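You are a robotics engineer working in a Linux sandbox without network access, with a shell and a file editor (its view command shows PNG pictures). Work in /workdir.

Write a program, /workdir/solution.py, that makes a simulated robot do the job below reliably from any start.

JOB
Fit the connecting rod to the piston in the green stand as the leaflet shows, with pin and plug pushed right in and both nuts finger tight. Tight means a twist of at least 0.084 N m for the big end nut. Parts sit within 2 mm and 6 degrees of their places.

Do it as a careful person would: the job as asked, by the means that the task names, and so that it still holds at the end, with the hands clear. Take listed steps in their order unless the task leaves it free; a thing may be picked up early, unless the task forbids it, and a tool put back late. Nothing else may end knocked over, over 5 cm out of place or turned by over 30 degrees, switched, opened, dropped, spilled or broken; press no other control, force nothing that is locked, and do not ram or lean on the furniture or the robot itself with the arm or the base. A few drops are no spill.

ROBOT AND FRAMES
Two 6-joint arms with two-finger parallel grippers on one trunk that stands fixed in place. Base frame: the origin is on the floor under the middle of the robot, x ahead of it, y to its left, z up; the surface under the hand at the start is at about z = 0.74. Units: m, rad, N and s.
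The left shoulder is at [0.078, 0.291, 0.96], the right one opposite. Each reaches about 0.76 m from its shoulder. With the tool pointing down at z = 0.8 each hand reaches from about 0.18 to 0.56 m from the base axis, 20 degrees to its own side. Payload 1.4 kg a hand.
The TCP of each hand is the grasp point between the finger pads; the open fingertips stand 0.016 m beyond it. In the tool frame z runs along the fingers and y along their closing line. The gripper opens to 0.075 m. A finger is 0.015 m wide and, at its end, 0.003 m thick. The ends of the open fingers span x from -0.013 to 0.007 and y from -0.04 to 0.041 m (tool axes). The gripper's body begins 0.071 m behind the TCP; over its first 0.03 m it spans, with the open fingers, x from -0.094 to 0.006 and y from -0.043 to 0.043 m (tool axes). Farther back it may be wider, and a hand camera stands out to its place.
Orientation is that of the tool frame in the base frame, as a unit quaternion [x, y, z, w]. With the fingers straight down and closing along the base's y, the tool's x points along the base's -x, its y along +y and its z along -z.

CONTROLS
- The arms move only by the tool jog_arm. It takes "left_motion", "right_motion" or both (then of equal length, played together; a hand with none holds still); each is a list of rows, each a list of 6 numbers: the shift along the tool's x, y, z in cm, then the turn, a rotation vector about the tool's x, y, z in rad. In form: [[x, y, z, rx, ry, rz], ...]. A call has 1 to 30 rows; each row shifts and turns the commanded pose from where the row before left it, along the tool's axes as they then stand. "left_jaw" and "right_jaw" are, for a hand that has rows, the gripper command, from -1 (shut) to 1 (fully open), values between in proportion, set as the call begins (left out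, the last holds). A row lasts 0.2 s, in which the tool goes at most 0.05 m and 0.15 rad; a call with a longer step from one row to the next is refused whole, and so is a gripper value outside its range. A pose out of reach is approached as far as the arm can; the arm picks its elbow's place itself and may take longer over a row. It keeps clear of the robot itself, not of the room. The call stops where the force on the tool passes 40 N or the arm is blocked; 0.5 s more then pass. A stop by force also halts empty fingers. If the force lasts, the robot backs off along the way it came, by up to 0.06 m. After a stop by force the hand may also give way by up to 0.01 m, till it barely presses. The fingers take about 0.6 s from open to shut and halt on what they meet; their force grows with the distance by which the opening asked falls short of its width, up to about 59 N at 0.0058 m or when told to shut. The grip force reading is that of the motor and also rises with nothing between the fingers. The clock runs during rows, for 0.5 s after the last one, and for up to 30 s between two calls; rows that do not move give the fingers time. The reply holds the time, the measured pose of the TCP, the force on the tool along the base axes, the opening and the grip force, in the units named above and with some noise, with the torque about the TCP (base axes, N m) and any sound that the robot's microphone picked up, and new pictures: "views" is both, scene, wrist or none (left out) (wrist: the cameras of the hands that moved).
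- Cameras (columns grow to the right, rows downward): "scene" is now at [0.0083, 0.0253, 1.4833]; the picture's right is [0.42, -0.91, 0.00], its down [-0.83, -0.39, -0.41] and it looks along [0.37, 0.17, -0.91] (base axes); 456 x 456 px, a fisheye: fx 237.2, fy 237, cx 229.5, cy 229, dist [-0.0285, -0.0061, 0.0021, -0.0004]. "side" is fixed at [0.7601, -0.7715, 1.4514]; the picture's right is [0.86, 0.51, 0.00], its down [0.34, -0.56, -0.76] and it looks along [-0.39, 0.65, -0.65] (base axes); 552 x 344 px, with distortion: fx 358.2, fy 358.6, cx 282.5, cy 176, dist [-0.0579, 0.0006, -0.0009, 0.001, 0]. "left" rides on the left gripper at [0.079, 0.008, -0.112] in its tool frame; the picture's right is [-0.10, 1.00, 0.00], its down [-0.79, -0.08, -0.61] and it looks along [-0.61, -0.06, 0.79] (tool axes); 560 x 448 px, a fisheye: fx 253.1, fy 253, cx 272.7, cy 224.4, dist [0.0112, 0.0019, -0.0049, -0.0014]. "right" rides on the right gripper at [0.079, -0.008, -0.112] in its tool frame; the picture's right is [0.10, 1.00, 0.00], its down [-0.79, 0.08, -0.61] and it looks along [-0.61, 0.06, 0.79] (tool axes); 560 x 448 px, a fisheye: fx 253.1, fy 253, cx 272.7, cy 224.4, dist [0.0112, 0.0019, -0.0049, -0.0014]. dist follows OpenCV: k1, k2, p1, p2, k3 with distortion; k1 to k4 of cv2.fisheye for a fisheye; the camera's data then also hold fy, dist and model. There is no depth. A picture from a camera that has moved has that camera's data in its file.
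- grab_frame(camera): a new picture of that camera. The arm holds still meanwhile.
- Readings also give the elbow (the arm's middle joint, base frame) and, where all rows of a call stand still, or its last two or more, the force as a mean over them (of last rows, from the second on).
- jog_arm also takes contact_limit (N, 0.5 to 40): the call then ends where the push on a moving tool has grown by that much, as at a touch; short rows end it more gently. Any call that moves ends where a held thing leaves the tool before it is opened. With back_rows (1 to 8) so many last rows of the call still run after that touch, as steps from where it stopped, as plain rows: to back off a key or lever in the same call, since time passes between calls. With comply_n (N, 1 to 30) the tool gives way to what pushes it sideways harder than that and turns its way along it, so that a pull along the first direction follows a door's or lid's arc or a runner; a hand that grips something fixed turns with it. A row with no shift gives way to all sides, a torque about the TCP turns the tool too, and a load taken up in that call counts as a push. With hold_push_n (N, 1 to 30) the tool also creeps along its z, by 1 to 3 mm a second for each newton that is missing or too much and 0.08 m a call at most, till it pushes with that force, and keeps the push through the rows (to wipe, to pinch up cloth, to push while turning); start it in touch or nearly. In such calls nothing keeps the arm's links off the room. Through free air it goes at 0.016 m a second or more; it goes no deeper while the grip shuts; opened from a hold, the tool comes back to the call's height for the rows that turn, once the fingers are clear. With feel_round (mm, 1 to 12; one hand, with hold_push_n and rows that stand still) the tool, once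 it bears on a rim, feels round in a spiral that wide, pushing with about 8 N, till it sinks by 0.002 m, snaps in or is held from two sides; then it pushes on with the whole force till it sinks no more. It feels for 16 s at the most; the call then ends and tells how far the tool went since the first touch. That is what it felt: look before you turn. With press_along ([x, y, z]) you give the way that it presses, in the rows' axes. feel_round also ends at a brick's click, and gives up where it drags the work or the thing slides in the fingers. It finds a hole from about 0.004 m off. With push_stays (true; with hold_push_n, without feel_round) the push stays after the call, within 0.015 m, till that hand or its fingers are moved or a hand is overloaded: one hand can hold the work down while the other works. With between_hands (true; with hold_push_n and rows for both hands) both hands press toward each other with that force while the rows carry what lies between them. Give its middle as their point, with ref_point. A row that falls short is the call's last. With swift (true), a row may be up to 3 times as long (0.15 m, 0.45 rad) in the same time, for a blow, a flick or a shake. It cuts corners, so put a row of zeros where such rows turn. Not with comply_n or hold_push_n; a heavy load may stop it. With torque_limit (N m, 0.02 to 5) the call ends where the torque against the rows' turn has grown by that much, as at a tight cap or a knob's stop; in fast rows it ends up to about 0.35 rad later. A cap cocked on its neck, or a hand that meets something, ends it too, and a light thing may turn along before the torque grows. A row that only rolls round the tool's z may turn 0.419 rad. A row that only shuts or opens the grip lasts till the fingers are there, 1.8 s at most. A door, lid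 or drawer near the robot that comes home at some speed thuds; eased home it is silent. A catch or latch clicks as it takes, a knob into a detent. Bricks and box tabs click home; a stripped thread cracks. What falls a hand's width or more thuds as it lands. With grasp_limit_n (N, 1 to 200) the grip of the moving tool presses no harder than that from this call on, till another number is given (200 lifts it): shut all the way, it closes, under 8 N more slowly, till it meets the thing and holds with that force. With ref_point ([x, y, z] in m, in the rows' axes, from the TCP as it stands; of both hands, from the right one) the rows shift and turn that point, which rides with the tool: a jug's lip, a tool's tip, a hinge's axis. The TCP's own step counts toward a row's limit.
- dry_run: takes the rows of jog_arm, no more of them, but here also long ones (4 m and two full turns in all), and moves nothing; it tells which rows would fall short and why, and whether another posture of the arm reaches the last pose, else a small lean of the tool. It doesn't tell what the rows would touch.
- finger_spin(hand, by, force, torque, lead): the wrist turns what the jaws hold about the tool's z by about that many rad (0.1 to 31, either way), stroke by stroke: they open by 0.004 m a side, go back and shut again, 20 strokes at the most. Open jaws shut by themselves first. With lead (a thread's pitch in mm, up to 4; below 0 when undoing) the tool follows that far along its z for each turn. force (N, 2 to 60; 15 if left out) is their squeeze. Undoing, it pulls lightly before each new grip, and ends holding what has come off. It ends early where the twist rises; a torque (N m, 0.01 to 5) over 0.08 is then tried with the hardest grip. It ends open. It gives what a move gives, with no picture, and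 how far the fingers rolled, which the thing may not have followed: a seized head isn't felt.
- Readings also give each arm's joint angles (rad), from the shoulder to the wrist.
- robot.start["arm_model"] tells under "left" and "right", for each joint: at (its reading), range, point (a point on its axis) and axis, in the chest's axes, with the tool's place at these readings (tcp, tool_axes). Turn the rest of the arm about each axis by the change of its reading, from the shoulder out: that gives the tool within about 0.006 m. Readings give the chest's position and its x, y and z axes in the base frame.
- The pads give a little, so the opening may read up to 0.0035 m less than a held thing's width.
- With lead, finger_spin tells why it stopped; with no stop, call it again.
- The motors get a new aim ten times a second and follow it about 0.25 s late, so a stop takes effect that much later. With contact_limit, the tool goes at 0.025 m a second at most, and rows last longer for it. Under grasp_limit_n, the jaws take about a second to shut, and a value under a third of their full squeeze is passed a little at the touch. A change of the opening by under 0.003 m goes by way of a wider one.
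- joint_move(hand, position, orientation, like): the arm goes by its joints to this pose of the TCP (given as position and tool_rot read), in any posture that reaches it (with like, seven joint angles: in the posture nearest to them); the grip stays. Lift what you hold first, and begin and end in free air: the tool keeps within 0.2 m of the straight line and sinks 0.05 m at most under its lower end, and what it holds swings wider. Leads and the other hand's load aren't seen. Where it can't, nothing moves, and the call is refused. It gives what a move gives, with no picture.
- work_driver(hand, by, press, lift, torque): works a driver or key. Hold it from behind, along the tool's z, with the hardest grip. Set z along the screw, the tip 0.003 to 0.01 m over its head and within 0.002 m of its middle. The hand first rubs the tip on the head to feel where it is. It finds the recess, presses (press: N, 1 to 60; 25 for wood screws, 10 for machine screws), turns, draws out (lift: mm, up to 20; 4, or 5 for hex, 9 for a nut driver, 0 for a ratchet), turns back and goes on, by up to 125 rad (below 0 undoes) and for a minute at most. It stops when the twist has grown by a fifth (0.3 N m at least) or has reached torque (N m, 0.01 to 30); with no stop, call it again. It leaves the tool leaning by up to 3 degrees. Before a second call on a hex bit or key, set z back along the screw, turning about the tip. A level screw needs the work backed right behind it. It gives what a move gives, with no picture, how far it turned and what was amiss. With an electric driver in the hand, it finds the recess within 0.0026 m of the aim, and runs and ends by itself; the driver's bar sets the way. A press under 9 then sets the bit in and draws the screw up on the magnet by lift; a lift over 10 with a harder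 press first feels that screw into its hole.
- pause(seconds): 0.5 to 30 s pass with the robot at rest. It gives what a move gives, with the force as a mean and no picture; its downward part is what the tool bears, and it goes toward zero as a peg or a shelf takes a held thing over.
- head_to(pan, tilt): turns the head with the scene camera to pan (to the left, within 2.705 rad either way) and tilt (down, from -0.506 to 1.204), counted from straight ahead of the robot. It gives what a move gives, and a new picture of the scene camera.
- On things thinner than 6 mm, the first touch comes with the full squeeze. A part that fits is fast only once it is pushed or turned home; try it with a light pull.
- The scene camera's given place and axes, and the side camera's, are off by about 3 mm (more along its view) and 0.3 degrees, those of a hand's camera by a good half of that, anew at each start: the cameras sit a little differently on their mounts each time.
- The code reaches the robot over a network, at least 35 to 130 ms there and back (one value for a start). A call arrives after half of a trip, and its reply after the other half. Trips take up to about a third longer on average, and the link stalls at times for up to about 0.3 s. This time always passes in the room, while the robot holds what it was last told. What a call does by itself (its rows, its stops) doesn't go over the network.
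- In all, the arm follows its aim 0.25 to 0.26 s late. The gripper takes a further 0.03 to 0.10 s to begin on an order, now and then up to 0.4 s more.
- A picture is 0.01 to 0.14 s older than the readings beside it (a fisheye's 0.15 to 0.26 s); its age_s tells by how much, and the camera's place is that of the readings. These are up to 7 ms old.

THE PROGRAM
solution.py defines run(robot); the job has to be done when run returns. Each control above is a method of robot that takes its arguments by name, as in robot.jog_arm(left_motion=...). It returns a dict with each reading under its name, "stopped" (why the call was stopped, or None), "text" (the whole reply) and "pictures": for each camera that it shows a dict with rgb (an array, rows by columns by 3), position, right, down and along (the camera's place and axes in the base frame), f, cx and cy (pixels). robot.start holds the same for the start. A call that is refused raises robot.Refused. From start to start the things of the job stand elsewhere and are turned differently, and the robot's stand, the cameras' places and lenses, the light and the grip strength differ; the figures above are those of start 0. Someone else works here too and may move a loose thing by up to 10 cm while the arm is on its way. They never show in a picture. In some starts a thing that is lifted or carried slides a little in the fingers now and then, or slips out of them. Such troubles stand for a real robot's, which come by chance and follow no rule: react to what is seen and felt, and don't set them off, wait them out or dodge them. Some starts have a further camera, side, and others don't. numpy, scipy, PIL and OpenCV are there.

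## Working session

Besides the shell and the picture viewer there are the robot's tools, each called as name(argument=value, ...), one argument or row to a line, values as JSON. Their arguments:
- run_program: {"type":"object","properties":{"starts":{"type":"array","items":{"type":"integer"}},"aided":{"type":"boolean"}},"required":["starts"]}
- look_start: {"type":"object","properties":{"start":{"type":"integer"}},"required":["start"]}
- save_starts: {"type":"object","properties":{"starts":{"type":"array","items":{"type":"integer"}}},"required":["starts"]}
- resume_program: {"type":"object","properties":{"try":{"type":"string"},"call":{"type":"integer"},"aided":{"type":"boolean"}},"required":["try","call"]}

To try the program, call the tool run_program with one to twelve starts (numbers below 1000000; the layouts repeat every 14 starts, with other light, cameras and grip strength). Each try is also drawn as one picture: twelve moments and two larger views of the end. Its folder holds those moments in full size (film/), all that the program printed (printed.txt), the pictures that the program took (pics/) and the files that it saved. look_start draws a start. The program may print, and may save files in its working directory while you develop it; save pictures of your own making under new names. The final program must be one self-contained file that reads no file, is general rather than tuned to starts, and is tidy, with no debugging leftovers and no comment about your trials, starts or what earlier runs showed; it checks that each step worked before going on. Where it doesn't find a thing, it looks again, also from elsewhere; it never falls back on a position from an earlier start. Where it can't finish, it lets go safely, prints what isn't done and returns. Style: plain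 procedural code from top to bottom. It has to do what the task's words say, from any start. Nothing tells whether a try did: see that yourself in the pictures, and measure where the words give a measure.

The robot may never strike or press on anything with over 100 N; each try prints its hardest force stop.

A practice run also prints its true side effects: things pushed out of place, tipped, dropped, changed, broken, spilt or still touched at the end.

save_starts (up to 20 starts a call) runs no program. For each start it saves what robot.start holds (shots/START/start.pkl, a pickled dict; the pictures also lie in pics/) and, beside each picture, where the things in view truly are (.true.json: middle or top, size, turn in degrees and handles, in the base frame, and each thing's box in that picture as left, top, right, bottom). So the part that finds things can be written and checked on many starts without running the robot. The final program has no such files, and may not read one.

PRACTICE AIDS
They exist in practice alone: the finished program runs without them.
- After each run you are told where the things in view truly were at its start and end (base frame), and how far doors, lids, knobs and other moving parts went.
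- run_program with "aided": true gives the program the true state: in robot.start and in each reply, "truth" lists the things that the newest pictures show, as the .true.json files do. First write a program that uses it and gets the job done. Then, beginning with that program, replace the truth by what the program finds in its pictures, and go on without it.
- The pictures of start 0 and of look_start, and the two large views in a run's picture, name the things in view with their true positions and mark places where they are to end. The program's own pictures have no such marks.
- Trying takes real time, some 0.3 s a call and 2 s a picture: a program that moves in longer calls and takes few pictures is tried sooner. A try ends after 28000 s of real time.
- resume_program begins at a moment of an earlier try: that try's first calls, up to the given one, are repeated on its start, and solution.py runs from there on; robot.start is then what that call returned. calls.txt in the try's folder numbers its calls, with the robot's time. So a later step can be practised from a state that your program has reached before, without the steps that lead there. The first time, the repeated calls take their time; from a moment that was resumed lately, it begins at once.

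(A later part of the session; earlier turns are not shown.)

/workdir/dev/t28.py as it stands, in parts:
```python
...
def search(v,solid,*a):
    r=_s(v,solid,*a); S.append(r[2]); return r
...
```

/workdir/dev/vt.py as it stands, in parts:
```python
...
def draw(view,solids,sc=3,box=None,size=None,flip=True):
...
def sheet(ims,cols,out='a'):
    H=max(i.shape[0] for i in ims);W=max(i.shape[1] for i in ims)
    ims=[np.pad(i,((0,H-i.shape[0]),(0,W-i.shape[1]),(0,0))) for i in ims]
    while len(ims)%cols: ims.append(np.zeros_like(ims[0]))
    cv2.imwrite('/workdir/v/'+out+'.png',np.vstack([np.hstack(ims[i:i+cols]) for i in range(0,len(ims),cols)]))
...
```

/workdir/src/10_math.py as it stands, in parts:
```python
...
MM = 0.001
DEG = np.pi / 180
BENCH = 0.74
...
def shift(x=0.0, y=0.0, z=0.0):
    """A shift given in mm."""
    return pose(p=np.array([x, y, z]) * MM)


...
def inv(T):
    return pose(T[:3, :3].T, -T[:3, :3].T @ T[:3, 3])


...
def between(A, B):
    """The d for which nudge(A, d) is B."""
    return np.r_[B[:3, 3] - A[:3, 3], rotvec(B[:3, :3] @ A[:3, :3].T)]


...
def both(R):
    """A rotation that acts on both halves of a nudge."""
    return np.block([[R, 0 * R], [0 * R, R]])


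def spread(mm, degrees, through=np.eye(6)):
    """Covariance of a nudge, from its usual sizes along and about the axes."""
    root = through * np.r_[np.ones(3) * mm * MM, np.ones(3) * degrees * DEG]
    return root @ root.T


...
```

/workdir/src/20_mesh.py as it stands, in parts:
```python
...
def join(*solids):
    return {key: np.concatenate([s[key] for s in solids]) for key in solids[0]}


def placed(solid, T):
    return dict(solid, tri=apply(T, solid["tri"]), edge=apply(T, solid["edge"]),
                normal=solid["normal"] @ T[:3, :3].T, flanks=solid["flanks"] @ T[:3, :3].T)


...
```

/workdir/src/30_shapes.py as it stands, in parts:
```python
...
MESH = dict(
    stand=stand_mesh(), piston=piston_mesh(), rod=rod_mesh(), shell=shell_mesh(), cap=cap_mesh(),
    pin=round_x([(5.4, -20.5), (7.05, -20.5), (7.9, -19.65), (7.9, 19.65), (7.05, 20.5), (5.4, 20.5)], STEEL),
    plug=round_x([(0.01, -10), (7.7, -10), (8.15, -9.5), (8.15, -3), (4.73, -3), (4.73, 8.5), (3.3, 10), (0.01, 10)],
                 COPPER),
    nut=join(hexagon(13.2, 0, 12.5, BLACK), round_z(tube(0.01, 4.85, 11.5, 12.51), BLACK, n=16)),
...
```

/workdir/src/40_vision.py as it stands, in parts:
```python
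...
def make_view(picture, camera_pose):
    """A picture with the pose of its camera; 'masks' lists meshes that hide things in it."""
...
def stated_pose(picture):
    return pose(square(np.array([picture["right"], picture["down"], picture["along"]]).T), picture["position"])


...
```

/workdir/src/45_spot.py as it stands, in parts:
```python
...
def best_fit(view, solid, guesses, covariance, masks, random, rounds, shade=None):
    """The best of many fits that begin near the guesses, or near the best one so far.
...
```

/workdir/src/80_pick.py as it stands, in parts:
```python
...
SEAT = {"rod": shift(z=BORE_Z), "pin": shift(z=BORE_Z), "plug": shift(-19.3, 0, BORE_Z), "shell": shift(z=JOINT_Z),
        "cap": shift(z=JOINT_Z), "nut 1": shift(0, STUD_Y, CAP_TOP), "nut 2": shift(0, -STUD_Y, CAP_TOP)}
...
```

View /workdir/v/a.png

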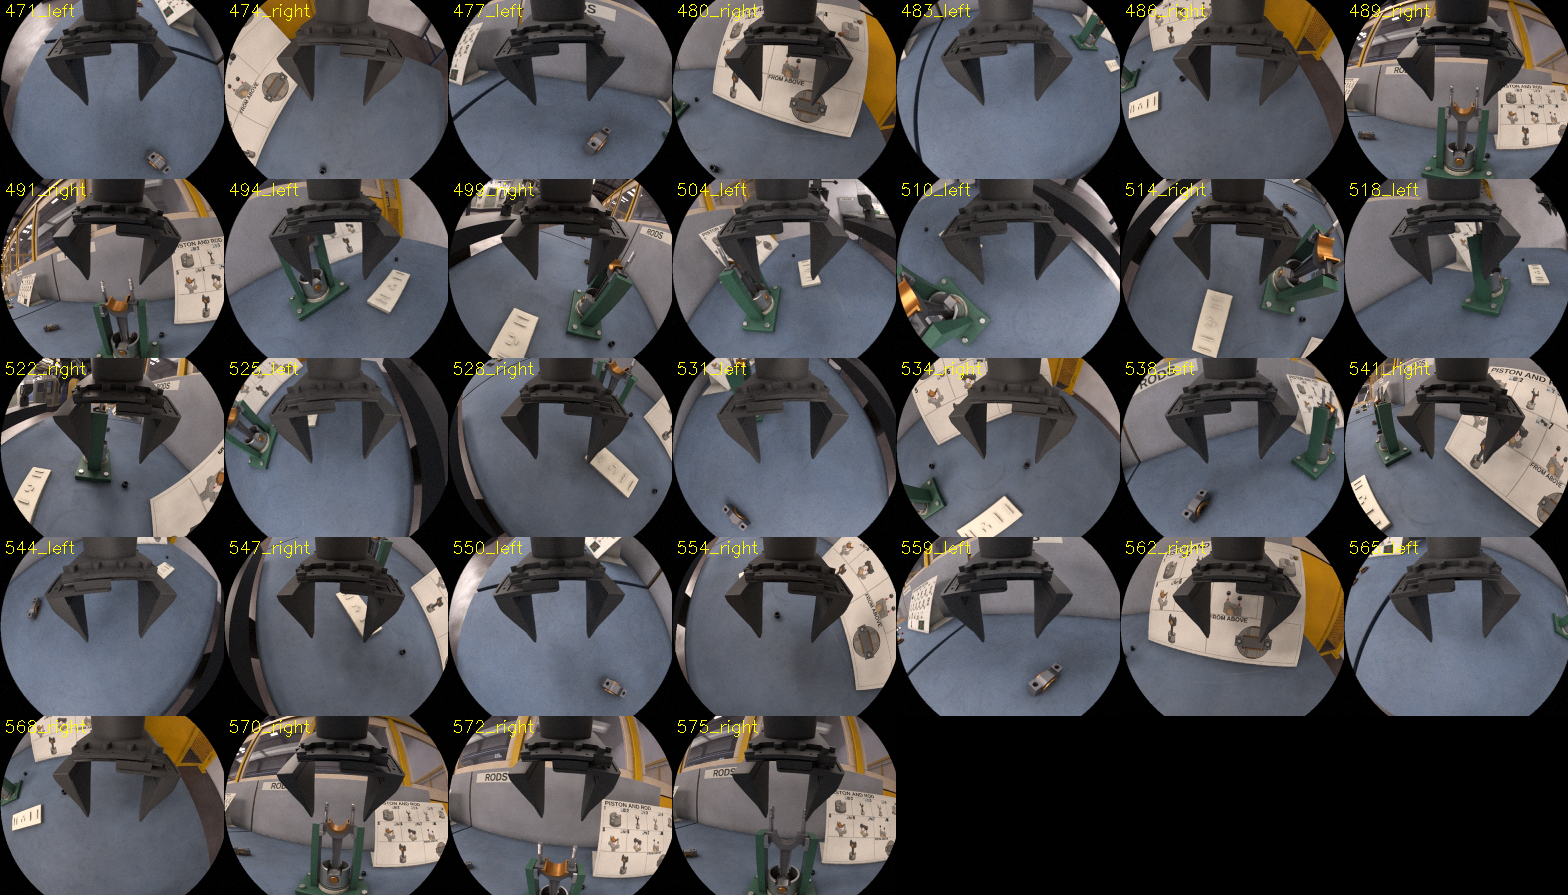

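```bash
cd /workdir; ls src; cat dev/lib.py dev/final.sh dev/build.sh dev/practice.py dev/x5.py; cat src/40*.py
```

```text
10_math.py
20_mesh.py
30_shapes.py
40_vision.py
45_spot.py
50_arm.py
55_belief.py
60_motion.py
70_find.py
80_pick.py
90_fit.py
import pickle,glob,json,os,sys,time
for f in sorted(glob.glob('/workdir/src/*.py')): exec(compile(open(f).read(),f,'exec'))
np.set_printoptions(precision=1,suppress=True,linewidth=220)
_s=open('/workdir/dev/vt.py').read(); exec(_s[_s.index('def draw'):_s.index('def bundle')])
#!/bin/bash
cd /workdir; cat src/*.py | grep -v "^ *log(\|^ *checkpoint(" | python3 -c "import sys;print(sys.stdin.read().rstrip())" > solution.py; python3 -c "import ast;ast.parse(open('solution.py').read())" && wc -l solution.py; python3 dev/names.py solution.py; awk 'length>120{print FILENAME": "FNR": "length}' solution.py
#!/bin/bash
cd /workdir; cat src/*.py "$@" > solution.py; python3 -c "import ast;ast.parse(open('solution.py').read())" && wc -l solution.py
import pickle, time, os, copy
np.set_printoptions(precision=1, suppress=True, linewidth=200)
DEV = dict(n=0, t0=time.time(), truth={}, clock=0)
def log(*a):
    with open('log.txt', 'a') as f: print('[%d %.0fs %.0fs]' % (DEV['n'], DEV['clock'], time.time() - DEV['t0']), *a, file=f)
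def state(job): return copy.deepcopy({k: v for k, v in job.items() if k != 'robot'})
class Spy:
    def __init__(s, robot): s.r = robot; s.start = robot.start; s.Refused = robot.Refused
    def __getattr__(s, name):
        def call(**kw):
            if time.time() - DEV['t0'] > DEV.get('limit', 4800): raise RuntimeError('dev time limit')
            r = getattr(s.r, name)(**kw); DEV['n'] += 1
            if 'clock' in r: DEV['clock'] = r['clock']; DEV['last'] = r
            if 'clock' in r and 'job' in DEV: trace(DEV['job'], name, kw, r)
            if r.get('truth'): DEV['truth'] = r['truth']
            if r.get('pictures') and 'job' in DEV:
                pickle.dump(dict(pictures=r['pictures'], truth=r.get('truth'), job=state(DEV['job'])), open('p%04d.pkl' % DEV['n'], 'wb'))
            extra = [l for l in r['text'].split('\n') if not l.startswith(('left_', 'right_', 'clock', 'chest', 'head pan', 'left joints allow', 'right joints allow', 'stops so far')) and l] if name != 'grab_frame' and name != 'head_to' else []
            if r['stopped'] or extra: log('NOTE', name, r['stopped'], ' | '.join(extra)[:300])
            return r
        return call
_make_job = make_job
def make_job(robot):
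    DEV['job'] = _make_job(Spy(robot)); return DEV['job']
def checkpoint(job, name):
    pickle.dump(dict(state(job), n=DEV['n']), open('ck_%d.pkl' % DEV['n'], 'wb')); log('CHECKPOINT', name)
_search = search
def search(view, solid, guess, cov, masks):
    r = _search(view, solid, guess, cov, masks)
    log('  fit', [k for k in MESH if MESH[k] is solid], '%.2f' % r[2], between(guess, r[0]) * 1e3)
    return r
_trim = trim
def trim(job, arm, point, target, *a, **k):
    n = DEV['n']; r = _trim(job, arm, point, target, *a, **k); log('  trim', r, DEV['n'] - n, (apply(tool_at(arm), point) - target) * 1e3); return r
def restore(robot, path):
    job = make_job(robot) if 'arm_model' in robot.start and len(robot.start.get('pictures', ())) > 2 else dict(robot=Spy(robot))
    job.update(pickle.load(open('/workdir/runs/' + path, 'rb'))); DEV['job'] = job; DEV['n'] = job.pop('n', 0)
    for h in HANDS: job[h].setdefault('friction', np.zeros((2, 6)))
    job.setdefault('fallen', [])
    if 'tried' not in job: job.update(tried=[], bringer={}); job['furniture'].append((shift(z=960), ((-200, -450, -185), (178, 450, -95))))
    for h, s in (('left', [-1, 1, 1, 1, -1, -1]), ('right', [1] * 6)):
        if 'sense' not in job[h]: job[h].update(sense=np.array(s), zeros=[np.array([0, 0, -.24, .24, -s[4] * np.pi / 2, 0])] * 5)
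    return job
def lag(arm): return 'lag %s' % (arm['lag'] * 1e3)


def truth(job, word):
    word = dict(rod='conn', pin='gud').get(word, word.split()[0])
    return [(t['centre'], t['yaw'], t['tilt']) for t in DEV['truth'] if word in t['name']]
def force(arm):
    r = DEV['last']; return np.array(r.get(arm['hand'] + '_mean force', r[arm['hand'] + '_ft_force']))
import traceback
def guarded(f):
    def run(robot):
        try: f(robot)
        except Exception: log(traceback.format_exc())
    return run
def trace(job, name, kw, r):
    h = DEV['hand'] = next((k.split('_')[0] for k in kw if k.endswith('_motion')), DEV.get('hand', 'left'))
    if 'stand' not in job.get('at', ()): return
    arm = job[h]; m = motor_angles(dict(arm, zeros=list(arm['zeros'])), r); e = ideal_joints(arm, arm['command'])[0] - m; q = m - windup(arm, m, e)[0]; T = inv(job['at']['stand']) @ tool_at(arm, q)
    f = lambda v, p='%.0f': ' '.join(p % x for x in v)
    with open('trace.txt', 'a') as o:
        print(DEV['n'], name[0] + str(len(kw.get(h + '_motion', ''))), h[0], 'tip', f(apply(T, TIP) * 1e3, '%.1f'), '| dq', f((q - arm['q']) * 1e3), '| e', f(e * 1e3),
              '| g %.1f %.0f' % (r[h + '_finger_gap'] * 1e3, r[h + '_finger_force']), '| F', f(r.get(h + '_mean force', r[h + '_ft_force'])), file=o)
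run = guarded(run)
# ---------------------------------------------------------------- cameras

def make_view(picture, camera_pose):
    """A picture with the pose of its camera; 'masks' lists meshes that hide things in it."""
    image = picture["rgb"].astype(np.float32)
    fine = image - cv2.GaussianBlur(image, (0, 0), 1.5)
    grain = 1.5 * np.median(np.abs(fine[image.sum(2) > 60]))
    return dict(image=image, grain=max(grain, 0.7), T=camera_pose, masks=[], edges=[], dist=np.array(picture["dist"]),
                focal=np.array([picture["f"], picture["fy"]]), centre=np.array([picture["cx"], picture["cy"]]))


def stated_pose(picture):
    return pose(square(np.array([picture["right"], picture["down"], picture["along"]]).T), picture["position"])


def fisheye(view, angle):
    k, a2 = view["dist"], angle ** 2
    return 1 + a2 * (k[0] + a2 * (k[1] + a2 * (k[2] + a2 * k[3])))


def project(view, points):
    p = (points - view["T"][:3, 3]) @ view["T"][:3, :3]
    r = np.hypot(p[..., 0], p[..., 1]) + 1e-12
    angle = np.minimum(np.arctan2(r, p[..., 2]), 1.4)
    return p[..., :2] * (angle * fisheye(view, angle) / r)[..., None] * view["focal"] + view["centre"]


def rays(view, pixels):
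    d = (pixels - view["centre"]) / view["focal"]
    angle = r = np.minimum(norm(d), 1.3)
    for _ in range(4):
        angle = r / fisheye(view, angle)
    local = np.concatenate([unit(d) * np.sin(angle)[..., None], np.cos(angle)[..., None]], -1)
    return local @ view["T"][:3, :3].T


def on_level(view, pixels, z):
    """Where the pixels' rays meet a level plane."""
    d, eye = rays(view, pixels), view["T"][:3, 3]
    return eye + d * ((z - eye[2]) / np.minimum(d[..., 2], -1e-3))[..., None]


def in_frame(view, pixels, border=4):
    size = np.array(view["image"].shape[1::-1])
    inside = ((pixels > border) & (pixels < size - 1 - border)).all(-1)
    return inside & (norm((pixels - view["centre"]) / view["focal"]) < 1.04)


def lookup(image, pixels):
    pixels = pixels.astype(np.float32)
    return cv2.remap(image, pixels[..., 0], pixels[..., 1], cv2.INTER_LINEAR, borderMode=cv2.BORDER_REPLICATE)


# ---------------------------------------------------------------- fitting meshes to the edges in pictures

def hidden(eye, points, solid, slack=0.4 * MM):
    """Which points the solid hides from the eye."""
    corners = solid["tri"] - eye
    volume = np.linalg.det(corners)
    front = ((corners[:, 0] * solid["normal"]).sum(1) < 0) & (np.abs(volume) > 1e-13)
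    corners = corners[front]
    dual = np.cross(corners[:, [1, 2, 0]], corners[:, [2, 0, 1]]) / volume[front, None, None]
    sight = points - eye
    sight = (sight - slack * unit(sight)).T
    a, b, c = (dual[:, i] @ sight for i in range(3))
    return solid["sign"][front] @ ((a > 0) & (b > 0) & (c > 0) & (a + b + c > 1)) > 0


def edge_samples(view, solid, masks=(), spacing=3.0):
    """Points on the visible edges of a placed solid, with each edge's outward normal in the picture."""
    eye = view["T"][:3, 3]
    facing = np.einsum("efk,ek->ef", solid["flanks"], eye - solid["edge"].mean(1)) > 0
    rim = facing[:, 0] != facing[:, 1]
    crease = facing.all(1) & ((solid["flanks"][:, 0] * solid["flanks"][:, 1]).sum(1) < 0.85)
    chosen = np.flatnonzero((rim | crease) & (solid["paint"] != UNSEEN))
    ends = project(view, solid["edge"][chosen])
    length = norm(ends[:, 1] - ends[:, 0]) + 1e-6
    run = np.cumsum(length)
    marks = np.arange(spacing / 2, run[-1], spacing)
    which = np.searchsorted(run, marks)
    index, share = chosen[which], 1 - (run[which] - marks) / length[which]
    a, b = solid["edge"][index, 0], solid["edge"][index, 1]
    point = a + share[:, None] * (b - a)
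    lifted = point + 0.05 * MM * unit(solid["flanks"][index].sum(1))
    pixel = project(view, point)
    normal = unit(project(view, point + 0.1 * MM * unit(b - a)) - pixel)[:, ::-1] * [1, -1]
    normal *= np.where(((project(view, lifted) - pixel) * normal).sum(1) < 0, -1, 1)[:, None]
    keep = in_frame(view, pixel)
    for other in (solid, *masks, *view["masks"]):
        keep[keep] = ~hidden(eye, lifted[keep], other)
    found = dict(point=point, pixel=pixel, normal=normal, rim=rim[index], paint=solid["paint"][index],
                 index=index, share=share)
    return {key: value[keep] for key, value in found.items()}


def edge_offsets(view, samples, reach):
    """For each sample, how far along its normal the picture has an edge, and how clear that is (0 to 1)."""
    normal, step = samples["normal"], 0.5
    offsets = np.arange(-reach - 1.5, reach + 1.6, step)
    line = samples["pixel"][:, None] + offsets[:, None] * normal[:, None]
    tangent = (normal[:, ::-1] * [1, -1])[:, None]
    profile = sum(lookup(view["image"], line + side * tangent) for side in (-1.2, 0, 1.2)) / 3
    profile = profile ** 2 / (2 * profile.mean((1, 2), keepdims=True) + 2)
    slope = profile[:, 3:] - profile[:, :-3]
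    grey = slope.mean(2, keepdims=True)
    slope = np.sqrt(grey[..., 0] ** 2 + 3 * ((slope - grey) ** 2).mean(2))
    before, here, after = slope[:, :-2], slope[:, 1:-1], slope[:, 2:]
    offsets = (offsets[3:] + offsets[:-3])[1:-1] / 2
    clear = here ** 2 / (here ** 2 + (2 + 2 * view["grain"]) ** 2)
    merit = ((here >= before) & (here > after)) * clear * here ** 0.3 * np.exp(-(offsets / reach) ** 2)
    best = (np.arange(len(merit)), merit.argmax(1))
    peak = 0.5 * (after - before)[best] / np.maximum((2 * here - before - after)[best], 1e-6)
    return offsets[best[1]] + step * np.clip(peak, -0.5, 0.5), clear[best] ** 2 * (merit[best] > 0)


def crowded(samples):
    """Samples with another edge so near that the picture blurs the two into one."""
    apart = samples["pixel"][None] - samples["pixel"][:, None]
    normal = samples["normal"]
    across = np.abs((apart * normal[:, None]).sum(2))
    return ((across > 0.6) & (across < 2.8) & (norm(apart) < 3.2) & (np.abs(normal @ normal.T) > 0.9)).any(1)


def pixel_rates(view, samples, about):
    """How far each sample moves along its normal (px) as its solid is nudged about a point."""
    point, normal = samples["point"], samples["normal"]
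    rate = np.stack([((project(view, point + 1e-5 * e) - samples["pixel"]) * normal).sum(1) for e in np.eye(3)], 1)
    return np.hstack([rate, np.cross(point - about, rate)]) / 1e-5


def edge_terms(view, solid, masks, reach):
    """Samples of a placed solid, their offsets to the picture's edges (px), and their weights."""
    samples = edge_samples(view, solid, masks, spacing=2.0 if reach < 3 else 3.0)
    if "only" in view:
        keep = samples["rim"] & (samples["paint"] == view["only"])
        samples = {key: value[keep] for key, value in samples.items()}
    if not len(samples["point"]):
        return samples, np.zeros(0), np.zeros(0)
    offset, clear = edge_offsets(view, samples, reach)
    trust = np.where(crowded(samples), 0.15, 1.0) * np.where(samples["rim"], 1.0, 0.5)
    samples["match"] = np.sqrt(clear) * np.exp(-0.5 * (offset / 0.7) ** 2)
    samples["trust"] = trust
    return samples, offset, clear * trust


def fit(views, solid, guess, covariance, masks=(), reaches=(7, 5, 4, 3, 2.5, 2, 2), begin=None):
    """The pose of a solid, near the guess, that lays its edges on those in the views.

    Returns the pose, the information that the pictures hold about it, and the share of edges that match."""
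    T = guess if begin is None else begin
    stiffness = np.linalg.inv(covariance)
    for reach in reaches:
        here = placed(solid, T)
        terms = [(view, *edge_terms(view, here, masks, reach)) for view in views]
        terms = [t for t in terms if len(t[2])]
        if sum(len(t[2]) for t in terms) < 8:
            return guess, np.zeros((6, 6)), 0.0
        rates = np.vstack([pixel_rates(view, samples, T[:3, 3]) for view, samples, _, _ in terms])
        offset, weight = (np.concatenate([t[i] for t in terms]) for i in (2, 3))
        step = np.zeros(6)
        for scale in reach * np.array([0.6, 0.4, 0.25, 0.25]):
            w = weight / (1 + ((offset - rates @ step) / scale) ** 2) ** 2 / (0.3 * reach) ** 2
            information = rates.T @ (rates * w[:, None])
            step = np.linalg.solve(information + stiffness, rates.T @ (w * offset) + stiffness @ between(T, guess))
        T = nudge(T, step)
    match, trust = (np.concatenate([t[1][key] for t in terms]) for key in ("match", "trust"))
    return T, information, float(match @ trust / trust.sum())


def search(view, solid, guess, covariance, masks):
    """Like fit, from several beginnings where the guess may be many pixels off."""
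    middle = apply(guess, solid["edge"].mean((0, 1)))
    pixel = project(view, middle)
    rates = (project(view, middle + 1e-4 * np.eye(3)) - pixel).T / 1e-4 @ carried(middle - guess[:3, 3])[:3]
    doubt = np.sqrt(np.linalg.eigvalsh(rates @ covariance @ rates.T)[-1])
    masks = [m for m in masks if overlap(view, placed(solid, guess), m, 3 * doubt + 8)]
    samples = edge_samples(view, placed(solid, guess), masks)
    if doubt < 2.5 or not len(samples["point"]):
        return fit([view], solid, guess, covariance, masks, reaches=(5, 4, 3, 2.5, 2, 2))
    steps = likely_shifts(view, samples, int(min(3 * doubt, 60)))
    fits = [fit([view], solid, guess, covariance, masks, begin=swung(view, guess, pixel, step)) for step in steps]
    strayed = np.array([between(guess, f[0]) for f in fits])
    unlikely = (strayed @ np.linalg.inv(covariance) * strayed).sum(1)
    return fits[np.argmax([f[2] for f in fits] - 0.004 * unlikely)]


def overlap(view, a, b, border):
    a, b = project(view, a["edge"][:, 0]), project(view, b["edge"][:, 0])
    return (a.min(0) < b.max(0) + border).all() and (b.min(0) < a.max(0) + border).all()


def edge_maps(view):
    """The cosine and sine of twice the direction of the picture's edges, scaled by how clear they are."""
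    if not view["edges"]:
        image = cv2.GaussianBlur(view["image"], (0, 0), 0.8)
        dx, dy = (cv2.Sobel(image, cv2.CV_32F, *order) / 8 for order in ((1, 0), (0, 1)))
        xx, xy, yy = (dx * dx).sum(2), (dx * dy).sum(2), (dy * dy).sum(2)
        floor = 3 * (1 + view["grain"]) ** 2
        view["edges"] = [cv2.GaussianBlur(np.float32(x / (xx + yy + floor)), (0, 0), 1.0) for x in (xx - yy, 2 * xy)]
    return view["edges"]


def gathered(shade, pixels, weights, reach):
    """For each shift up to the reach, what the weighted pixels gather from a one-channel image."""
    spots = np.round(pixels).astype(int)
    low = spots.min(0)
    stamp = np.zeros(np.ptp(spots, axis=0)[::-1] + 1, np.float32)
    np.add.at(stamp, tuple((spots - low).T[::-1]), weights)
    size = np.array(stamp.shape[::-1]) + 2 * reach
    patch = cv2.warpAffine(shade, np.c_[np.eye(2), reach - low], tuple(map(int, size)), flags=cv2.INTER_NEAREST)
    return cv2.matchTemplate(patch, stamp, cv2.TM_CCORR)


def likely_shifts(view, samples, reach):
    """No shift, and the two shifts (px) that lay the samples best on the picture's edges."""
    x, y = samples["normal"].T
    total = sum(gathered(shade, samples["pixel"], weights, reach)
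                for shade, weights in zip(edge_maps(view), (x * x - y * y, 2 * x * y)))
    steps = [np.zeros(2)]
    for _ in range(2):
        at = cv2.minMaxLoc(total)[3]
        cv2.circle(total, at, 6, -1e9, -1)
        steps += [np.subtract(at, reach)] * int(norm(np.subtract(at, reach)) > 3)
    return steps


def swung(view, T, pixel, step):
    """T swung about the camera so that what showed at a pixel shows a step away."""
    a, b = rays(view, np.array([pixel, pixel + step]))
    return turn(unit(np.cross(a, b)) * np.arccos(min(a @ b, 1)), view["T"][:3, 3]) @ T
```

```bash
cd /workdir; cat runs/059_start201/pics/321_right.json; echo; grep -h -B3 "in_work shell" runs/05[0-8]*/log.txt runs/04[4-8]*/log.txt 2>/dev/null | grep -B1 "in_work shell" | grep -v "^--" | cut -c1-150 | tail -90; sed -n 1,200p dev/regress.py | head -60; grep -n "def draw" -A22 dev/vt.py; grep -n "shell" src/30_shapes.py src/45_spot.py src/80_pick.py
```

```text
{"position": [0.3826, 0.0073, 0.955], "right": [-0.037, 0.9993, 0.0027], "down": [0.0761, 0.0001, 0.9971], "along": [0.9964, 0.0371, -0.076], "f": 253.1, "cx": 272.7, "cy": 224.4, "fy": 253.0, "dist": [0.0112, 0.0019, -0.0049, -0.0014], "model": "fisheye", "age_s": 0.236}
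[245 486s 682s]   fit ['shell'] 0.81 [ -0.5  -0.1   0.4 -35.9   4.8  -8.5]
[245 486s 682s] in_work shell True [-0.1 -0.   0.2] [-2.1  0.3 -0.5] [([0.62, 0.149, 0.881], 89.0, 2)]
[280 540s 735s]   fit ['shell'] 0.87 [0.2 0.1 0.2 0.5 6.3 9.2]
[280 540s 735s] in_work shell True [0.1 0.1 0.3] [0.  0.3 0.5] [([0.57, 0.0, 0.881], 90.0, 0)]
[321 623s 858s]   fit ['shell'] 0.90 [  0.    0.2   0.1  41.1   9.6 -11.3]
[321 623s 858s] in_work shell True [0.1 0.1 0.1] [ 2.4  0.6 -0.7] [([0.57, 0.101, 0.881], -91.0, 3)]
[431 768s 1007s]   fit ['shell'] 0.92 [  0.6   0.1  -0.  -99.1  11.7  -4.1]
[431 768s 1007s] in_work shell True [0.2 0.  0.1] [-5.7  0.7 -0.2] [([0.621, -0.051, 0.881], -90.0, 6)]
[256 475s 646s]   fit ['shell'] 0.91 [-0.3 -0.2  0.3 -3.2  9.7 -9. ]
[256 475s 646s] in_work shell True [-0.  -0.2  0.2] [-0.2  0.6 -0.5] [([0.57, -0.001, 0.881], 90.0, 0)]
[255 481s 666s]   fit ['shell'] 0.82 [ -0.5   0.1   0.4 -25.4   9.5 -15.6]
[255 481s 666s] in_work shell True [-0.   0.   0.3] [-1.5  0.5 -0.9] [([0.57, 0.0, 0.881], -91.0, 1)]
[259 491s 647s]   fit ['shell'] 0.83 [-0.   0.3  0.3 13.4  9.6 -1.5]
[259 491s 647s] in_work shell True [0.1 0.1 0.3] [ 0.8  0.6 -0.1] [([0.571, 0.001, 0.881], -90.0, 1)]
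[253 484s 652s]   fit ['shell'] 0.89 [ 0.3 -0.2  0.  37.9  6.5  6.7]
[253 484s 652s] in_work shell True [ 0.1 -0.1  0.1] [2.2 0.4 0.4] [([0.57, 0.0, 0.881], 90.0, 2)]
[292 554s 760s]   fit ['shell'] 0.91 [  0.4  -0.3   0.1 -68.7  12.4   0.3]
[292 554s 760s] in_work shell True [ 0.1 -0.1  0.2] [-3.9  0.7  0. ] [([0.571, -0.001, 0.881], 90.0, 4)]
[508 1126s 1347s]   fit ['shell'] 0.92 [  0.1   0.1   0.1 -30.3  11.6 -15.9]
[508 1126s 1347s] in_work shell True [0.1 0.  0.2] [-1.7  0.7 -0.9] [([0.57, 0.1, 0.881], -91.0, 2)]
[602 1382s 1705s]   fit ['shell'] 0.91 [ 0.6 -0.4  0.1  9.4 12.  -9.1]
[602 1382s 1705s] in_work shell True [ 0.1 -0.2  0.2] [ 0.6  0.7 -0.5] [([0.57, 0.0, 0.881], 89.0, 0)]
[238 454s 660s]   fit ['shell'] 0.86 [  0.3  -0.3   0.1 -15.2   2.3   4.6]
[238 454s 660s] in_work shell True [ 0.1 -0.1  0.2] [-0.8  0.2  0.3] [([0.57, -0.002, 0.881], 90.0, 10)]
[307 573s 793s]   fit ['shell'] 0.89 [ -0.1  -0.2   0.1 -32.3   8.5  -6.2]
[307 573s 793s] in_work shell True [ 0.1 -0.2  0.1] [-1.9  0.5 -0.3] [([0.57, 0.099, 0.881], -90.0, 1)]
[222 402s 610s]   fit ['shell'] 0.85 [  0.2  -0.2   0.2 -38.5  48.8 -12.1]
[222 402s 610s] in_work shell True [ 0.2 -0.   0.3] [-2.2  2.8 -0.7] [([0.544, -0.333, 0.881], 44.0, 4)]
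[250 449s 672s]   fit ['shell'] 0.90 [  0.8   1.1  -0.2  42.4  50.2 -14.8]
[250 449s 672s] in_work shell True [0.3 0.1 0.1] [ 2.4  2.9 -0.8] [([0.544, 0.263, 0.881], 135.0, 5)]
[262 484s 721s]   fit ['shell'] 0.86 [  0.4   0.3   0.1   7.7  -1.  -29.3]
[262 484s 721s] in_work shell True [0.1 0.2 0.2] [ 0.5 -0.  -1.7] [([0.57, 0.001, 0.881], -92.0, 1)]
[271 488s 712s]   fit ['shell'] 0.84 [  0.2  -0.1   0.  -74.1   6.4  -3.5]
[271 488s 712s] in_work shell True [ 0.1 -0.1  0.1] [-4.2  0.4 -0.2] [([0.57, -0.001, 0.881], 90.0, 4)]
[306 570s 817s]   fit ['shell'] 0.89 [ -0.3  -0.6   0.1 -46.5   6.6  11.3]
[306 570s 817s] in_work shell True [ 0.  -0.4  0. ] [-2.6  0.4  0.6] [([0.62, 0.149, 0.881], 91.0, 2)]
[303 578s 809s]   fit ['shell'] 0.86 [-0.3  0.3  0.3 13.7  7.1 10.3]
[303 578s 809s] in_work shell True [0.  0.2 0.2] [0.8 0.4 0.6] [([0.57, 0.0, 0.881], 91.0, 0)]
[279 534s 759s]   fit ['shell'] 0.90 [ -0.4  -0.1   0.1  78.   13.  -20.2]
[279 534s 759s] in_work shell True [ 0.1 -0.1  0.1] [ 4.5  0.8 -1.2] [([0.57, 0.101, 0.881], -91.0, 5)]
[275 532s 794s]   fit ['shell'] 0.88 [  0.2   0.1   0.1 -56.1   2.1 -14.8]
[275 532s 794s] in_work shell True [0.2 0.  0.2] [-3.2  0.1 -0.8] [([0.62, -0.05, 0.881], -91.0, 3)]
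[241 475s 697s]   fit ['shell'] 0.92 [  0.7   0.    0.   20.2   5.8 -21.7]
[241 475s 697s] in_work shell True [0.2 0.  0.2] [ 1.2  0.3 -1.2] [([0.57, 0.0, 0.881], -91.0, 1)]
[248 483s 674s]   fit ['shell'] 0.90 [-0.1 -0.1  0.4 -2.1 12.2  5.4]
[248 483s 674s] in_work shell True [ 0.1 -0.   0.4] [-0.1  0.7  0.3] [([0.57, 0.0, 0.881], -89.0, 1)]
[269 524s 740s]   fit ['shell'] 0.87 [ 0.   0.1  0.2 62.9  9.6 -0.6]
[269 524s 740s] in_work shell True [0.  0.1 0.2] [ 3.6  0.5 -0. ] [([0.57, 0.001, 0.881], 90.0, 4)]
[290 532s 773s]   fit ['shell'] 0.88 [  0.9   0.1   0.  -65.4   9.9  -2.6]
[290 532s 773s] in_work shell True [0.3 0.1 0.2] [-3.8  0.6 -0.2] [([0.57, 0.0, 0.881], 90.0, 4)]
[286 562s 767s]   fit ['shell'] 0.93 [ 0.2  0.   0.1  6.2 11.5  0.5]
[286 562s 767s] in_work shell True [0.2 0.  0.1] [0.4 0.7 0. ] [([0.57, 0.1, 0.881], -90.0, 0)]
[269 542s 823s]   fit ['shell'] 0.81 [ -0.    0.2   0.3 -36.4  43.8  -7. ]
[269 542s 823s] in_work shell True [0.  0.1 0.3] [-2.1  2.5 -0.4] [([0.545, -0.332, 0.881], 45.0, 3)]
[237 450s 652s]   fit ['shell'] 0.85 [  0.2   0.    0.1  26.6  35.9 -10. ]
[237 450s 652s] in_work shell True [ 0.1 -0.1  0.2] [ 1.5  2.  -0.6] [([0.545, 0.262, 0.881], 135.0, 2)]
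[235 445s 636s]   fit ['shell'] 0.92 [  0.4  -0.4   0.  -51.9   5.2  -3.6]
[235 445s 636s] in_work shell True [ 0.2 -0.3  0.1] [-3.   0.3 -0.2] [([0.571, -0.001, 0.881], -90.0, 3)]
[268 536s 758s]   fit ['shell'] 0.91 [  0.2  -0.3   0.  -35.5  10.7  -0.5]
[268 536s 758s] in_work shell True [ 0.1 -0.2  0.1] [-2.   0.6 -0.1] [([0.57, -0.001, 0.881], 90.0, 2)]
[251 494s 670s]   fit ['shell'] 0.83 [ 0.6 -0.3  0.  65.5  5.5 -3.1]
[251 494s 670s] in_work shell True [ 0.1 -0.3  0.2] [ 3.8  0.3 -0.2] [([0.621, 0.151, 0.881], 90.0, 4)]
[300 580s 796s]   fit ['shell'] 0.81 [ -0.2   0.    0.2 -39.9  13.1  -0.6]
[300 580s 796s] in_work shell True [0.  0.  0.2] [-2.3  0.7 -0. ] [([0.57, 0.001, 0.881], -90.0, 6)]
[270 548s 732s]   fit ['shell'] 0.84 [ 0.5 -0.5  0.1 19.3 13.3  2. ]
[270 548s 732s] in_work shell True [ 0.2 -0.3  0.2] [1.1 0.7 0.1] [([0.571, 0.1, 0.881], -90.0, 2)]
[244 442s 644s]   fit ['shell'] 0.88 [ -0.1  -0.1   0.1 -53.9   6.1  -8. ]
[244 442s 644s] in_work shell True [ 0.  -0.1  0.1] [-3.1  0.4 -0.5] [([0.62, -0.051, 0.881], -90.0, 3)]
[270 531s 753s]   fit ['shell'] 0.90 [ 0.2  0.2  0.  21.8 11.   3.1]
[270 531s 753s] in_work shell True [0.1 0.1 0.1] [1.3 0.6 0.2] [([0.57, 0.0, 0.881], 90.0, 1)]
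[236 460s 647s]   fit ['shell'] 0.81 [ 0.7 -0.3  0.2 -1.5  1.6 -3.9]
[236 460s 647s] in_work shell True [ 0.2 -0.1  0.4] [-0.1  0.1 -0.2] [([0.571, 0.0, 0.881], -90.0, 0)]
[266 535s 750s]   fit ['shell'] 0.87 [ -0.1  -0.1   0.5 -20.8  11.2  -0. ]
[266 535s 750s] in_work shell True [ 0.1 -0.1  0.5] [-1.2  0.7  0. ] [([0.571, 0.0, 0.881], -90.0, 3)]
[240 473s 661s]   fit ['shell'] 0.87 [  0.9  -0.3  -0.  -12.2  15.4   3.8]
[240 473s 661s] in_work shell True [ 0.3 -0.1  0.2] [-0.7  0.9  0.2] [([0.571, -0.001, 0.881], 90.0, 1)]
[323 605s 824s]   fit ['shell'] 0.88 [  0.2  -0.1   0.2 -43.1   7.7   2.2]
[323 605s 824s] in_work shell True [ 0.1 -0.1  0.3] [-2.5  0.5  0.1] [([0.571, 0.099, 0.881], -90.0, 3)]
[270 545s 785s]   fit ['shell'] 0.85 [  0.3  -0.3   0.3 -46.7  63.1 -17.1]
[270 545s 785s] in_work shell True [ 0.2 -0.   0.4] [-2.7  3.6 -1. ] [([0.544, -0.333, 0.881], 44.0, 5)]
[261 472s 688s]   fit ['shell'] 0.86 [-0.   0.6  0.3 21.2 40.5 -5.7]
[261 472s 688s] in_work shell True [0.2 0.3 0.4] [ 1.2  2.3 -0.4] [([0.544, 0.263, 0.881], 135.0, 3)]
[241 443s 661s]   fit ['shell'] 0.78 [  0.7  -0.1   0.1 -13.6   2.9  -3.3]
[241 443s 661s] in_work shell True [ 0.2 -0.1  0.2] [-0.8  0.2 -0.2] [([0.57, 0.0, 0.881], -90.0, 1)]
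[233 464s 665s]   fit ['shell'] 0.87 [  0.2   0.1   0.3 -75.    9.4  -1.5]
[233 464s 665s] in_work shell True [0.2 0.1 0.4] [-4.3  0.6 -0.1] [([0.57, -0.001, 0.881], 90.0, 5)]
[233 456s 649s]   fit ['shell'] 0.81 [-0.3 -0.1  0.5 -2.1 10.4  5.5]
[233 456s 649s] in_work shell True [-0.  -0.   0.4] [-0.1  0.6  0.3] [([0.62, 0.15, 0.881], 90.0, 1)]
[284 576s 808s]   fit ['shell'] 0.92 [ 0.4  0.2  0.2 39.5 11.9 -4.6]
[284 576s 808s] in_work shell True [0.1 0.1 0.3] [ 2.3  0.7 -0.3] [([0.571, 0.001, 0.881], -90.0, 2)]
exec(open('/workdir/dev/lib.py').read())
import re
S=[0]
def log(*a):
    if a[0]=='recognise': S[0]=a[-1]
for d in sys.argv[1:]:
    out=[]
    for l in open(f'runs/{d}/log.txt'):
        m=re.match(r'\[(\d+) .*\] recognise (\D+(?: \d)??) \d+ ([\d.]+)$',l.strip()) or re.match(r'\[(\d+) .*\] recognise (nut \d) \d+ ([\d.]+)$',l.strip())
        if not m: continue
        n,name,old=int(m[1]),m[2],float(m[3]); P=pickle.load(open(f'runs/{d}/p{n:04d}.pkl','rb')); job=P['job']; job.setdefault('fallen',[])
        if name in job['fallen'] and n%int(os.environ.get("K",3)): continue
        hand=[h for h in P['pictures']][0]; v=make_view(P['pictures'][hand],None); v['arm']=job[hand]; aimed(job,v)
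        t0=time.time(); r=recognise(job,v,name,.16 if name in job['fallen']+['rod','block'] else .07); T=job['at'][name]
        word = dict(rod='conn', pin='gud').get(name, name.split()[0]); tr=[t for t in P['truth'] or [] if word in t['name']]
        e=min([norm(middle(name,T)-t['centre'])*1e3 for t in tr],default=-1)
        out.append('%d %s%s %.2f>%.2f%s'%(n,name,'*'*(name in job['fallen']),old,S[0],(' e%.0f'%e if e>25 else '') if r else ' NO'))
    print(d,' | '.join(out))
12:def draw(view,solids,sc=3,box=None,size=None,flip=True):
13-    S=[edge_samples(view,s,[o for o in solids if o is not s],spacing=1.5) for s in solids]
14-    px=np.vstack([s['pixel'] for s in S])
15-    if box is None:
16-        if len(px)==0: px=np.array([[0,0],[559,447.]])
17-        lo=px.min(0)-12;hi=px.max(0)+12
18-    else: lo,hi=np.array(box[:2],float),np.array(box[2:],float)
19-    if size is not None:
20-        sc=min(size[0]/(hi-lo)[0],size[1]/(hi-lo)[1]); lo=(lo+hi)/2-np.array(size)/2/sc
21-    else: size=((hi-lo)*sc).astype(int)
22-    A=np.array([[sc,0,-lo[0]*sc],[0,sc,-lo[1]*sc]])
23-    im=np.clip(view['image']*min(2.5,120/np.median(view['image'][60:180,150:400])),0,255)
24-    im=cv2.warpAffine(im[:,:,::-1].astype(np.uint8),A,tuple(int(x) for x in size),flags=cv2.INTER_CUBIC)
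25-    for s,c in zip(S,itertools.cycle([(0,0,255),(0,255,255),(255,0,255),(255,255,0)])):
26-        for p in (s['pixel']-lo)*sc: cv2.circle(im,tuple(np.round(p*16).astype(int)),10,c,-1,cv2.LINE_AA,4)
27-    return np.ascontiguousarray(im[::-1,::-1]) if flip else im
28-def sheet(ims,cols,out='a'):
29-    H=max(i.shape[0] for i in ims);W=max(i.shape[1] for i in ims)
30-    ims=[np.pad(i,((0,H-i.shape[0]),(0,W-i.shape[1]),(0,0))) for i in ims]
31-    while len(ims)%cols: ims.append(np.zeros_like(ims[0]))
32-    cv2.imwrite('/workdir/v/'+out+'.png',np.vstack([np.hstack(ims[i:i+cols]) for i in range(0,len(ims),cols)]))
33-def bundle(name,groups,free,its=6,sig=3.0,reach=None,quiet=False):
34-    """groups: dict(views,T,guess,cov); view may have 'kw' and 'L' (local transform)"""
src/30_shapes.py:48:def shell_mesh(half=-1, flange=10.2):
src/30_shapes.py:56:    return join(plate(outline, -9.33, 9.33, STEEL), shell_mesh(1, 9.33), *holes)
src/30_shapes.py:68:    stand=stand_mesh(), piston=piston_mesh(), rod=rod_mesh(), shell=shell_mesh(), cap=cap_mesh(),
src/30_shapes.py:87:    shell=[((-12.5, -20, -20), (12.5, 20, 0))], cap=[((-12.5, -33, 0), (12.5, 33, 24))],
src/45_spot.py:3:PAINT = dict(stand=GREEN, leaflet=CREAM, block=CREAM, rod=STEEL, cap=STEEL, pin=STEEL, shell=COPPER, plug=COPPER,
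src/45_spot.py:5:SPOTTED = dict(block=0.5, rod=0.42, cap=0.33, pin=0.3, shell=0.15, plug=0.1, nut=0.25)
src/45_spot.py:14:    shell=[(shift(z=20), 180), (shift(z=12.5) @ ON_END, 360), (UPSIDE_DOWN, 180)],
src/80_pick.py:3:SEAT = {"rod": shift(z=BORE_Z), "pin": shift(z=BORE_Z), "plug": shift(-19.3, 0, BORE_Z), "shell": shift(z=JOINT_Z),
src/80_pick.py:5:STANDOFF = dict(rod=shift(-40, 0, 47), pin=shift(-66), plug=shift(-42), shell=shift(z=72), cap=shift(z=60),
src/80_pick.py:10:                     plug=((-12.1, 0, -1.9), 16.3, (45, 42, 48)), shell=((-9.8, 0, -4), 40, (46, 50, 42, 38)),
src/80_pick.py:18:    shell=[((-10, 0, -4), EY, 40, 0.3), ((10, 0, -4), EY, 40, 0.3), ((0, 0, -14), EX, 25, 0)]
src/80_pick.py:238:    gap = arm["gap"] + (7 if name == "shell" else 14)  # beside the shell, the stand's guides leave little room
```

```bash
cd /workdir; sed -n 1,40p src/70_find.py; grep -n "def shell_mesh" -A14 src/30_shapes.py; grep -n "def seat" -A14 src/*.py; grep -n "^SEAT" -A6 src/*.py
```

```text
# ---------------------------------------------------------------- finding things

RACK = dict(pin=shift(0, 49.3, 17.7), plug=shift(1.3, 4.2, 17.7))


def on_bench(mm, degrees):
    """Covariance of a thing that rests on something level."""
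    return spread([mm, mm, 0.3], [0.3, 0.3, degrees])


def scene_view(job, pan):
    """A picture from the head's camera, with the arms out of the way and the robot itself masked."""
    chest, trunk = job["furniture"][0]
    robot = [placed(cuboid(*zip(*trunk), UNSEEN), chest)]
    for hand in HANDS:
        park(job, job[hand])
        robot += [cuboid(*np.add.outer(centre, [-radius, radius]) / MM, UNSEEN)
                  for centre, radius in zip(*arm_balls(job[hand], job[hand]["q"], BODY_BALLS))]
    job["robot"].head_to(pan=float(pan), tilt=0.9)
    picture = job["robot"].grab_frame(camera="scene")["pictures"]["scene"]
    return dict(make_view(picture, stated_pose(picture)), masks=[join(*robot)])


def find_stand(job):
    solid = join(MESH["stand"], MESH["piston"])
    for pan in (0, -0.5, 0.5, -1, 1):
        view = scene_view(job, pan)
        area = (turn(EZ * pan) @ shift(520, 0, BENCH / MM), (0.27, 0.5))
        guesses = [T for _, T in spot(view, "stand", [], area, RESTS["stand"])[:3]]
        T, score = best_fit(view, solid, guesses, spread([12, 12, 0.01], [0.01, 0.01, 6]), [], job["random"], 12)
        if score > 0.55:
            T = T if T[:2, 0] @ T[:2, 3] > 0 else T @ turn(EZ * np.pi)
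            believe(job, "stand", T, spread(0, 0))
            believe(job, "piston", T, spread([0.4, 0.4, 0.1], [0.1, 0.1, 2]))
            job["furniture"].append((T, ((290, -1500, 0), (400, 1500, 600))))  # the wall behind the bench
            return
    raise Unfinished("the green stand was not found")


def find_leaflet(job):
48:def shell_mesh(half=-1, flange=10.2):
49-    side = [(14.55, 12.55), (20, 12.55), (20, flange), (16.9, flange)]
50-    return round_x([(r, -x) for r, x in side] + side[::-1], COPPER, half)
51-
52-
53-def cap_mesh():
54-    outline = mirrored([(33, 0), (33, 23.8), (19.34, 23.8), (19.34, 16.5), (9.1, 22.8)]) + arc(16.5, 0, 1)
55-    holes = [round_z(tube(0.01, 4.56, 22.8, 23.81), STEEL, (0, y), 16) for y in (-STUD_Y, STUD_Y)]
56-    return join(plate(outline, -9.33, 9.33, STEEL), shell_mesh(1, 9.33), *holes)
57-
58-
59-def hand_mesh(gap):
60-    sections = [(13.84, 6.25, -6.37, 3.02), (-15, 8.31, -27.39, 6.15), (-45, 8.57, -45.38, 18.28),
61-                (-60, 9.55, -75.78, 23.23)]
62-    fingers = [loft([[(x, side * (gap / 2 + y), z) for x, y in ((a, 0), (a, thick), (b, 0.6 * thick), (b, 0))]
src/80_pick.py:38:def seat(job, name, arm=None):
src/80_pick.py-39-    """Where a part belongs, going by the part that carries it. A nut faces the arm that brings it."""
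src/80_pick.py-40-    carrier = "stand" if name == "rod" else "piston" if name in ("pin", "plug") else "rod"
src/80_pick.py-41-    T = job["at"][carrier] @ inv(SEAT.get(carrier, shift())) @ SEAT[name]
src/80_pick.py-42-    arm = arm or holder(job, name)
src/80_pick.py-43-    if kind(name) == "nut" and arm:
src/80_pick.py-44-        return T @ turn(EZ * (bearing(T[:3, 3], arm["base"]) - bearing(T[:3, 0])))
src/80_pick.py-45-    return T
src/80_pick.py-46-
src/80_pick.py-47-
src/80_pick.py-48-def fitting_grasps(job, name):
src/80_pick.py-49-    """The grasps in which a thing can be fitted. 'tool' is the tool's pose in the frame of a likeness of it."""
src/80_pick.py-50-    tip, width, leans = FITTING_GRASP[kind(name)]
src/80_pick.py-51-    grasps = []
src/80_pick.py-52-    for arm, (rank, lean) in itertools.product(ready_arms(job), enumerate(leans)):
src/80_pick.py:3:SEAT = {"rod": shift(z=BORE_Z), "pin": shift(z=BORE_Z), "plug": shift(-19.3, 0, BORE_Z), "shell": shift(z=JOINT_Z),
src/80_pick.py-4-        "cap": shift(z=JOINT_Z), "nut 1": shift(0, STUD_Y, CAP_TOP), "nut 2": shift(0, -STUD_Y, CAP_TOP)}
src/80_pick.py-5-STANDOFF = dict(rod=shift(-40, 0, 47), pin=shift(-66), plug=shift(-42), shell=shift(z=72), cap=shift(z=60),
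src/80_pick.py-6-                nut=shift(z=34))
src/80_pick.py-7-
src/80_pick.py-8-# How each thing is held for fitting: the fingertips' place in its frame, the width between them, the leans allowed.
src/80_pick.py-9-FITTING_GRASP = dict(rod=((2.2, 0, 48), 17, (70, 66, 73)), pin=((-11.5, 0, -1), 15.8, (45, 48, 42)),
```

```bash
cd /workdir; cat > dev/t201.py <<'E'
exec(open('/workdir/dev/lib.py').read())
def load(n):
    p=json.load(open(f'runs/059_start201/pics/{n}.json')); p['rgb']=cv2.imread(f'runs/059_start201/pics/{n}.png')[:,:,::-1]
    return make_view(p,stated_pose(p))
ims=[]; rng=np.random.default_rng(0)
for n in sys.argv[1:]:
    v=load(n+'_right')
    solid=join(MESH['stand'],MESH['piston'])
    best=max((search(v,solid,shift(570,y,BENCH/MM+z),spread([10,10,10],[3,3,3]),[]) for y in (-15,0,15) for z in (-15,0,15)),key=lambda f:f[2])
    for _ in range(3): best=search(v,solid,best[0],spread(3,2),[])
    S=best[0]; m=[placed(solid,S)]
    R,_,rs=search(v,MESH['rod'],S@SEAT['rod'],spread([.5,.5,.2],.3),m+[placed(MESH['shell'],S@SEAT['shell'])])
    T0=S@SEAT['shell']
    T,_,ss=search(v,MESH['shell'],T0,spread([1,1,4],[4,3,3],both(T0[:3,:3])),m+[placed(MESH['rod'],R)])
    T2,s2=best_fit(v,MESH['shell'],[T],spread(3,8),m+[placed(MESH['rod'],R)],rng,12)
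    f=lambda A,B:between(shift(),inv(A)@B)*np.repeat([1e3,1/DEG],3)
    print(n,'stand %.2f rod %.2f shell %.2f'%(best[2],rs,ss),S[:3,3]*1e3,f(T0,T),'%.2f'%s2,f(T0,T2))
    ims.append(draw(v,[placed(solid,S),placed(MESH['rod'],R),placed(MESH['shell'],T)],size=(380,500)))
sheet(ims,4)
E
python3 dev/t201.py 321 323 407 409 489 491 570 572
```

```text
321 stand 0.66 rod 0.67 shell 0.51 [576.6  19.2 750.7] [ 0.2 -0.2  8.3  0.8 -4.3  0.3] 0.54 [-8.3 -0.6 11.8 -8.7 -2.4  1.6]
323 stand 0.65 rod 0.63 shell 0.53 [570.7  21.6 751.6] [-0.2  0.3  8.5  3.4 -4.5  3.4] 0.55 [-7.  -1.6 11.1  6.  -3.7  3.7]
407 stand 0.64 rod 0.61 shell 0.52 [575.1  17.7 752.8] [-0.3  0.1  2.2  2.7  0.5 -1.5] 0.63 [-10.   -1.6   3.2   5.5   1.5 -10.8]
409 stand 0.65 rod 0.64 shell 0.52 [570.6  19.5 751.8] [-0.4  0.5  8.5  0.2 -4.9  2.9] 0.57 [-1.4 -0.1  8.9  4.3 -5.4  4.7]
489 stand 0.64 rod 0.63 shell 0.47 [574.1  18.3 753. ] [ 0.1  0.2  1.3 -0.4  2.  -1. ] 0.69 [-5.8  0.2  1.7  4.2  6.7 -1.5]
491 stand 0.61 rod 0.64 shell 0.53 [568.8  18.2 750.6] [-0.4  0.7  8.5  3.5 -3.7  1. ] 0.56 [-1.9 -0.1  9.2  4.8 -3.6  2.5]
570 stand 0.66 rod 0.65 shell 0.57 [573.4  20.9 753.7] [-0.  -0.1  1.4  1.4  3.3 -1.8] 0.69 [-7.7  0.3  1.7  5.   7.2  0.8]
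572 stand 0.65 rod 0.69 shell 0.56 [580.6  25.7 749.8] [ 0.1  0.1  7.2 -0.1 -4.5 -1.6] 0.69 [  4.5   1.9  -2.1   1.3 -19.4  -1.7]
```

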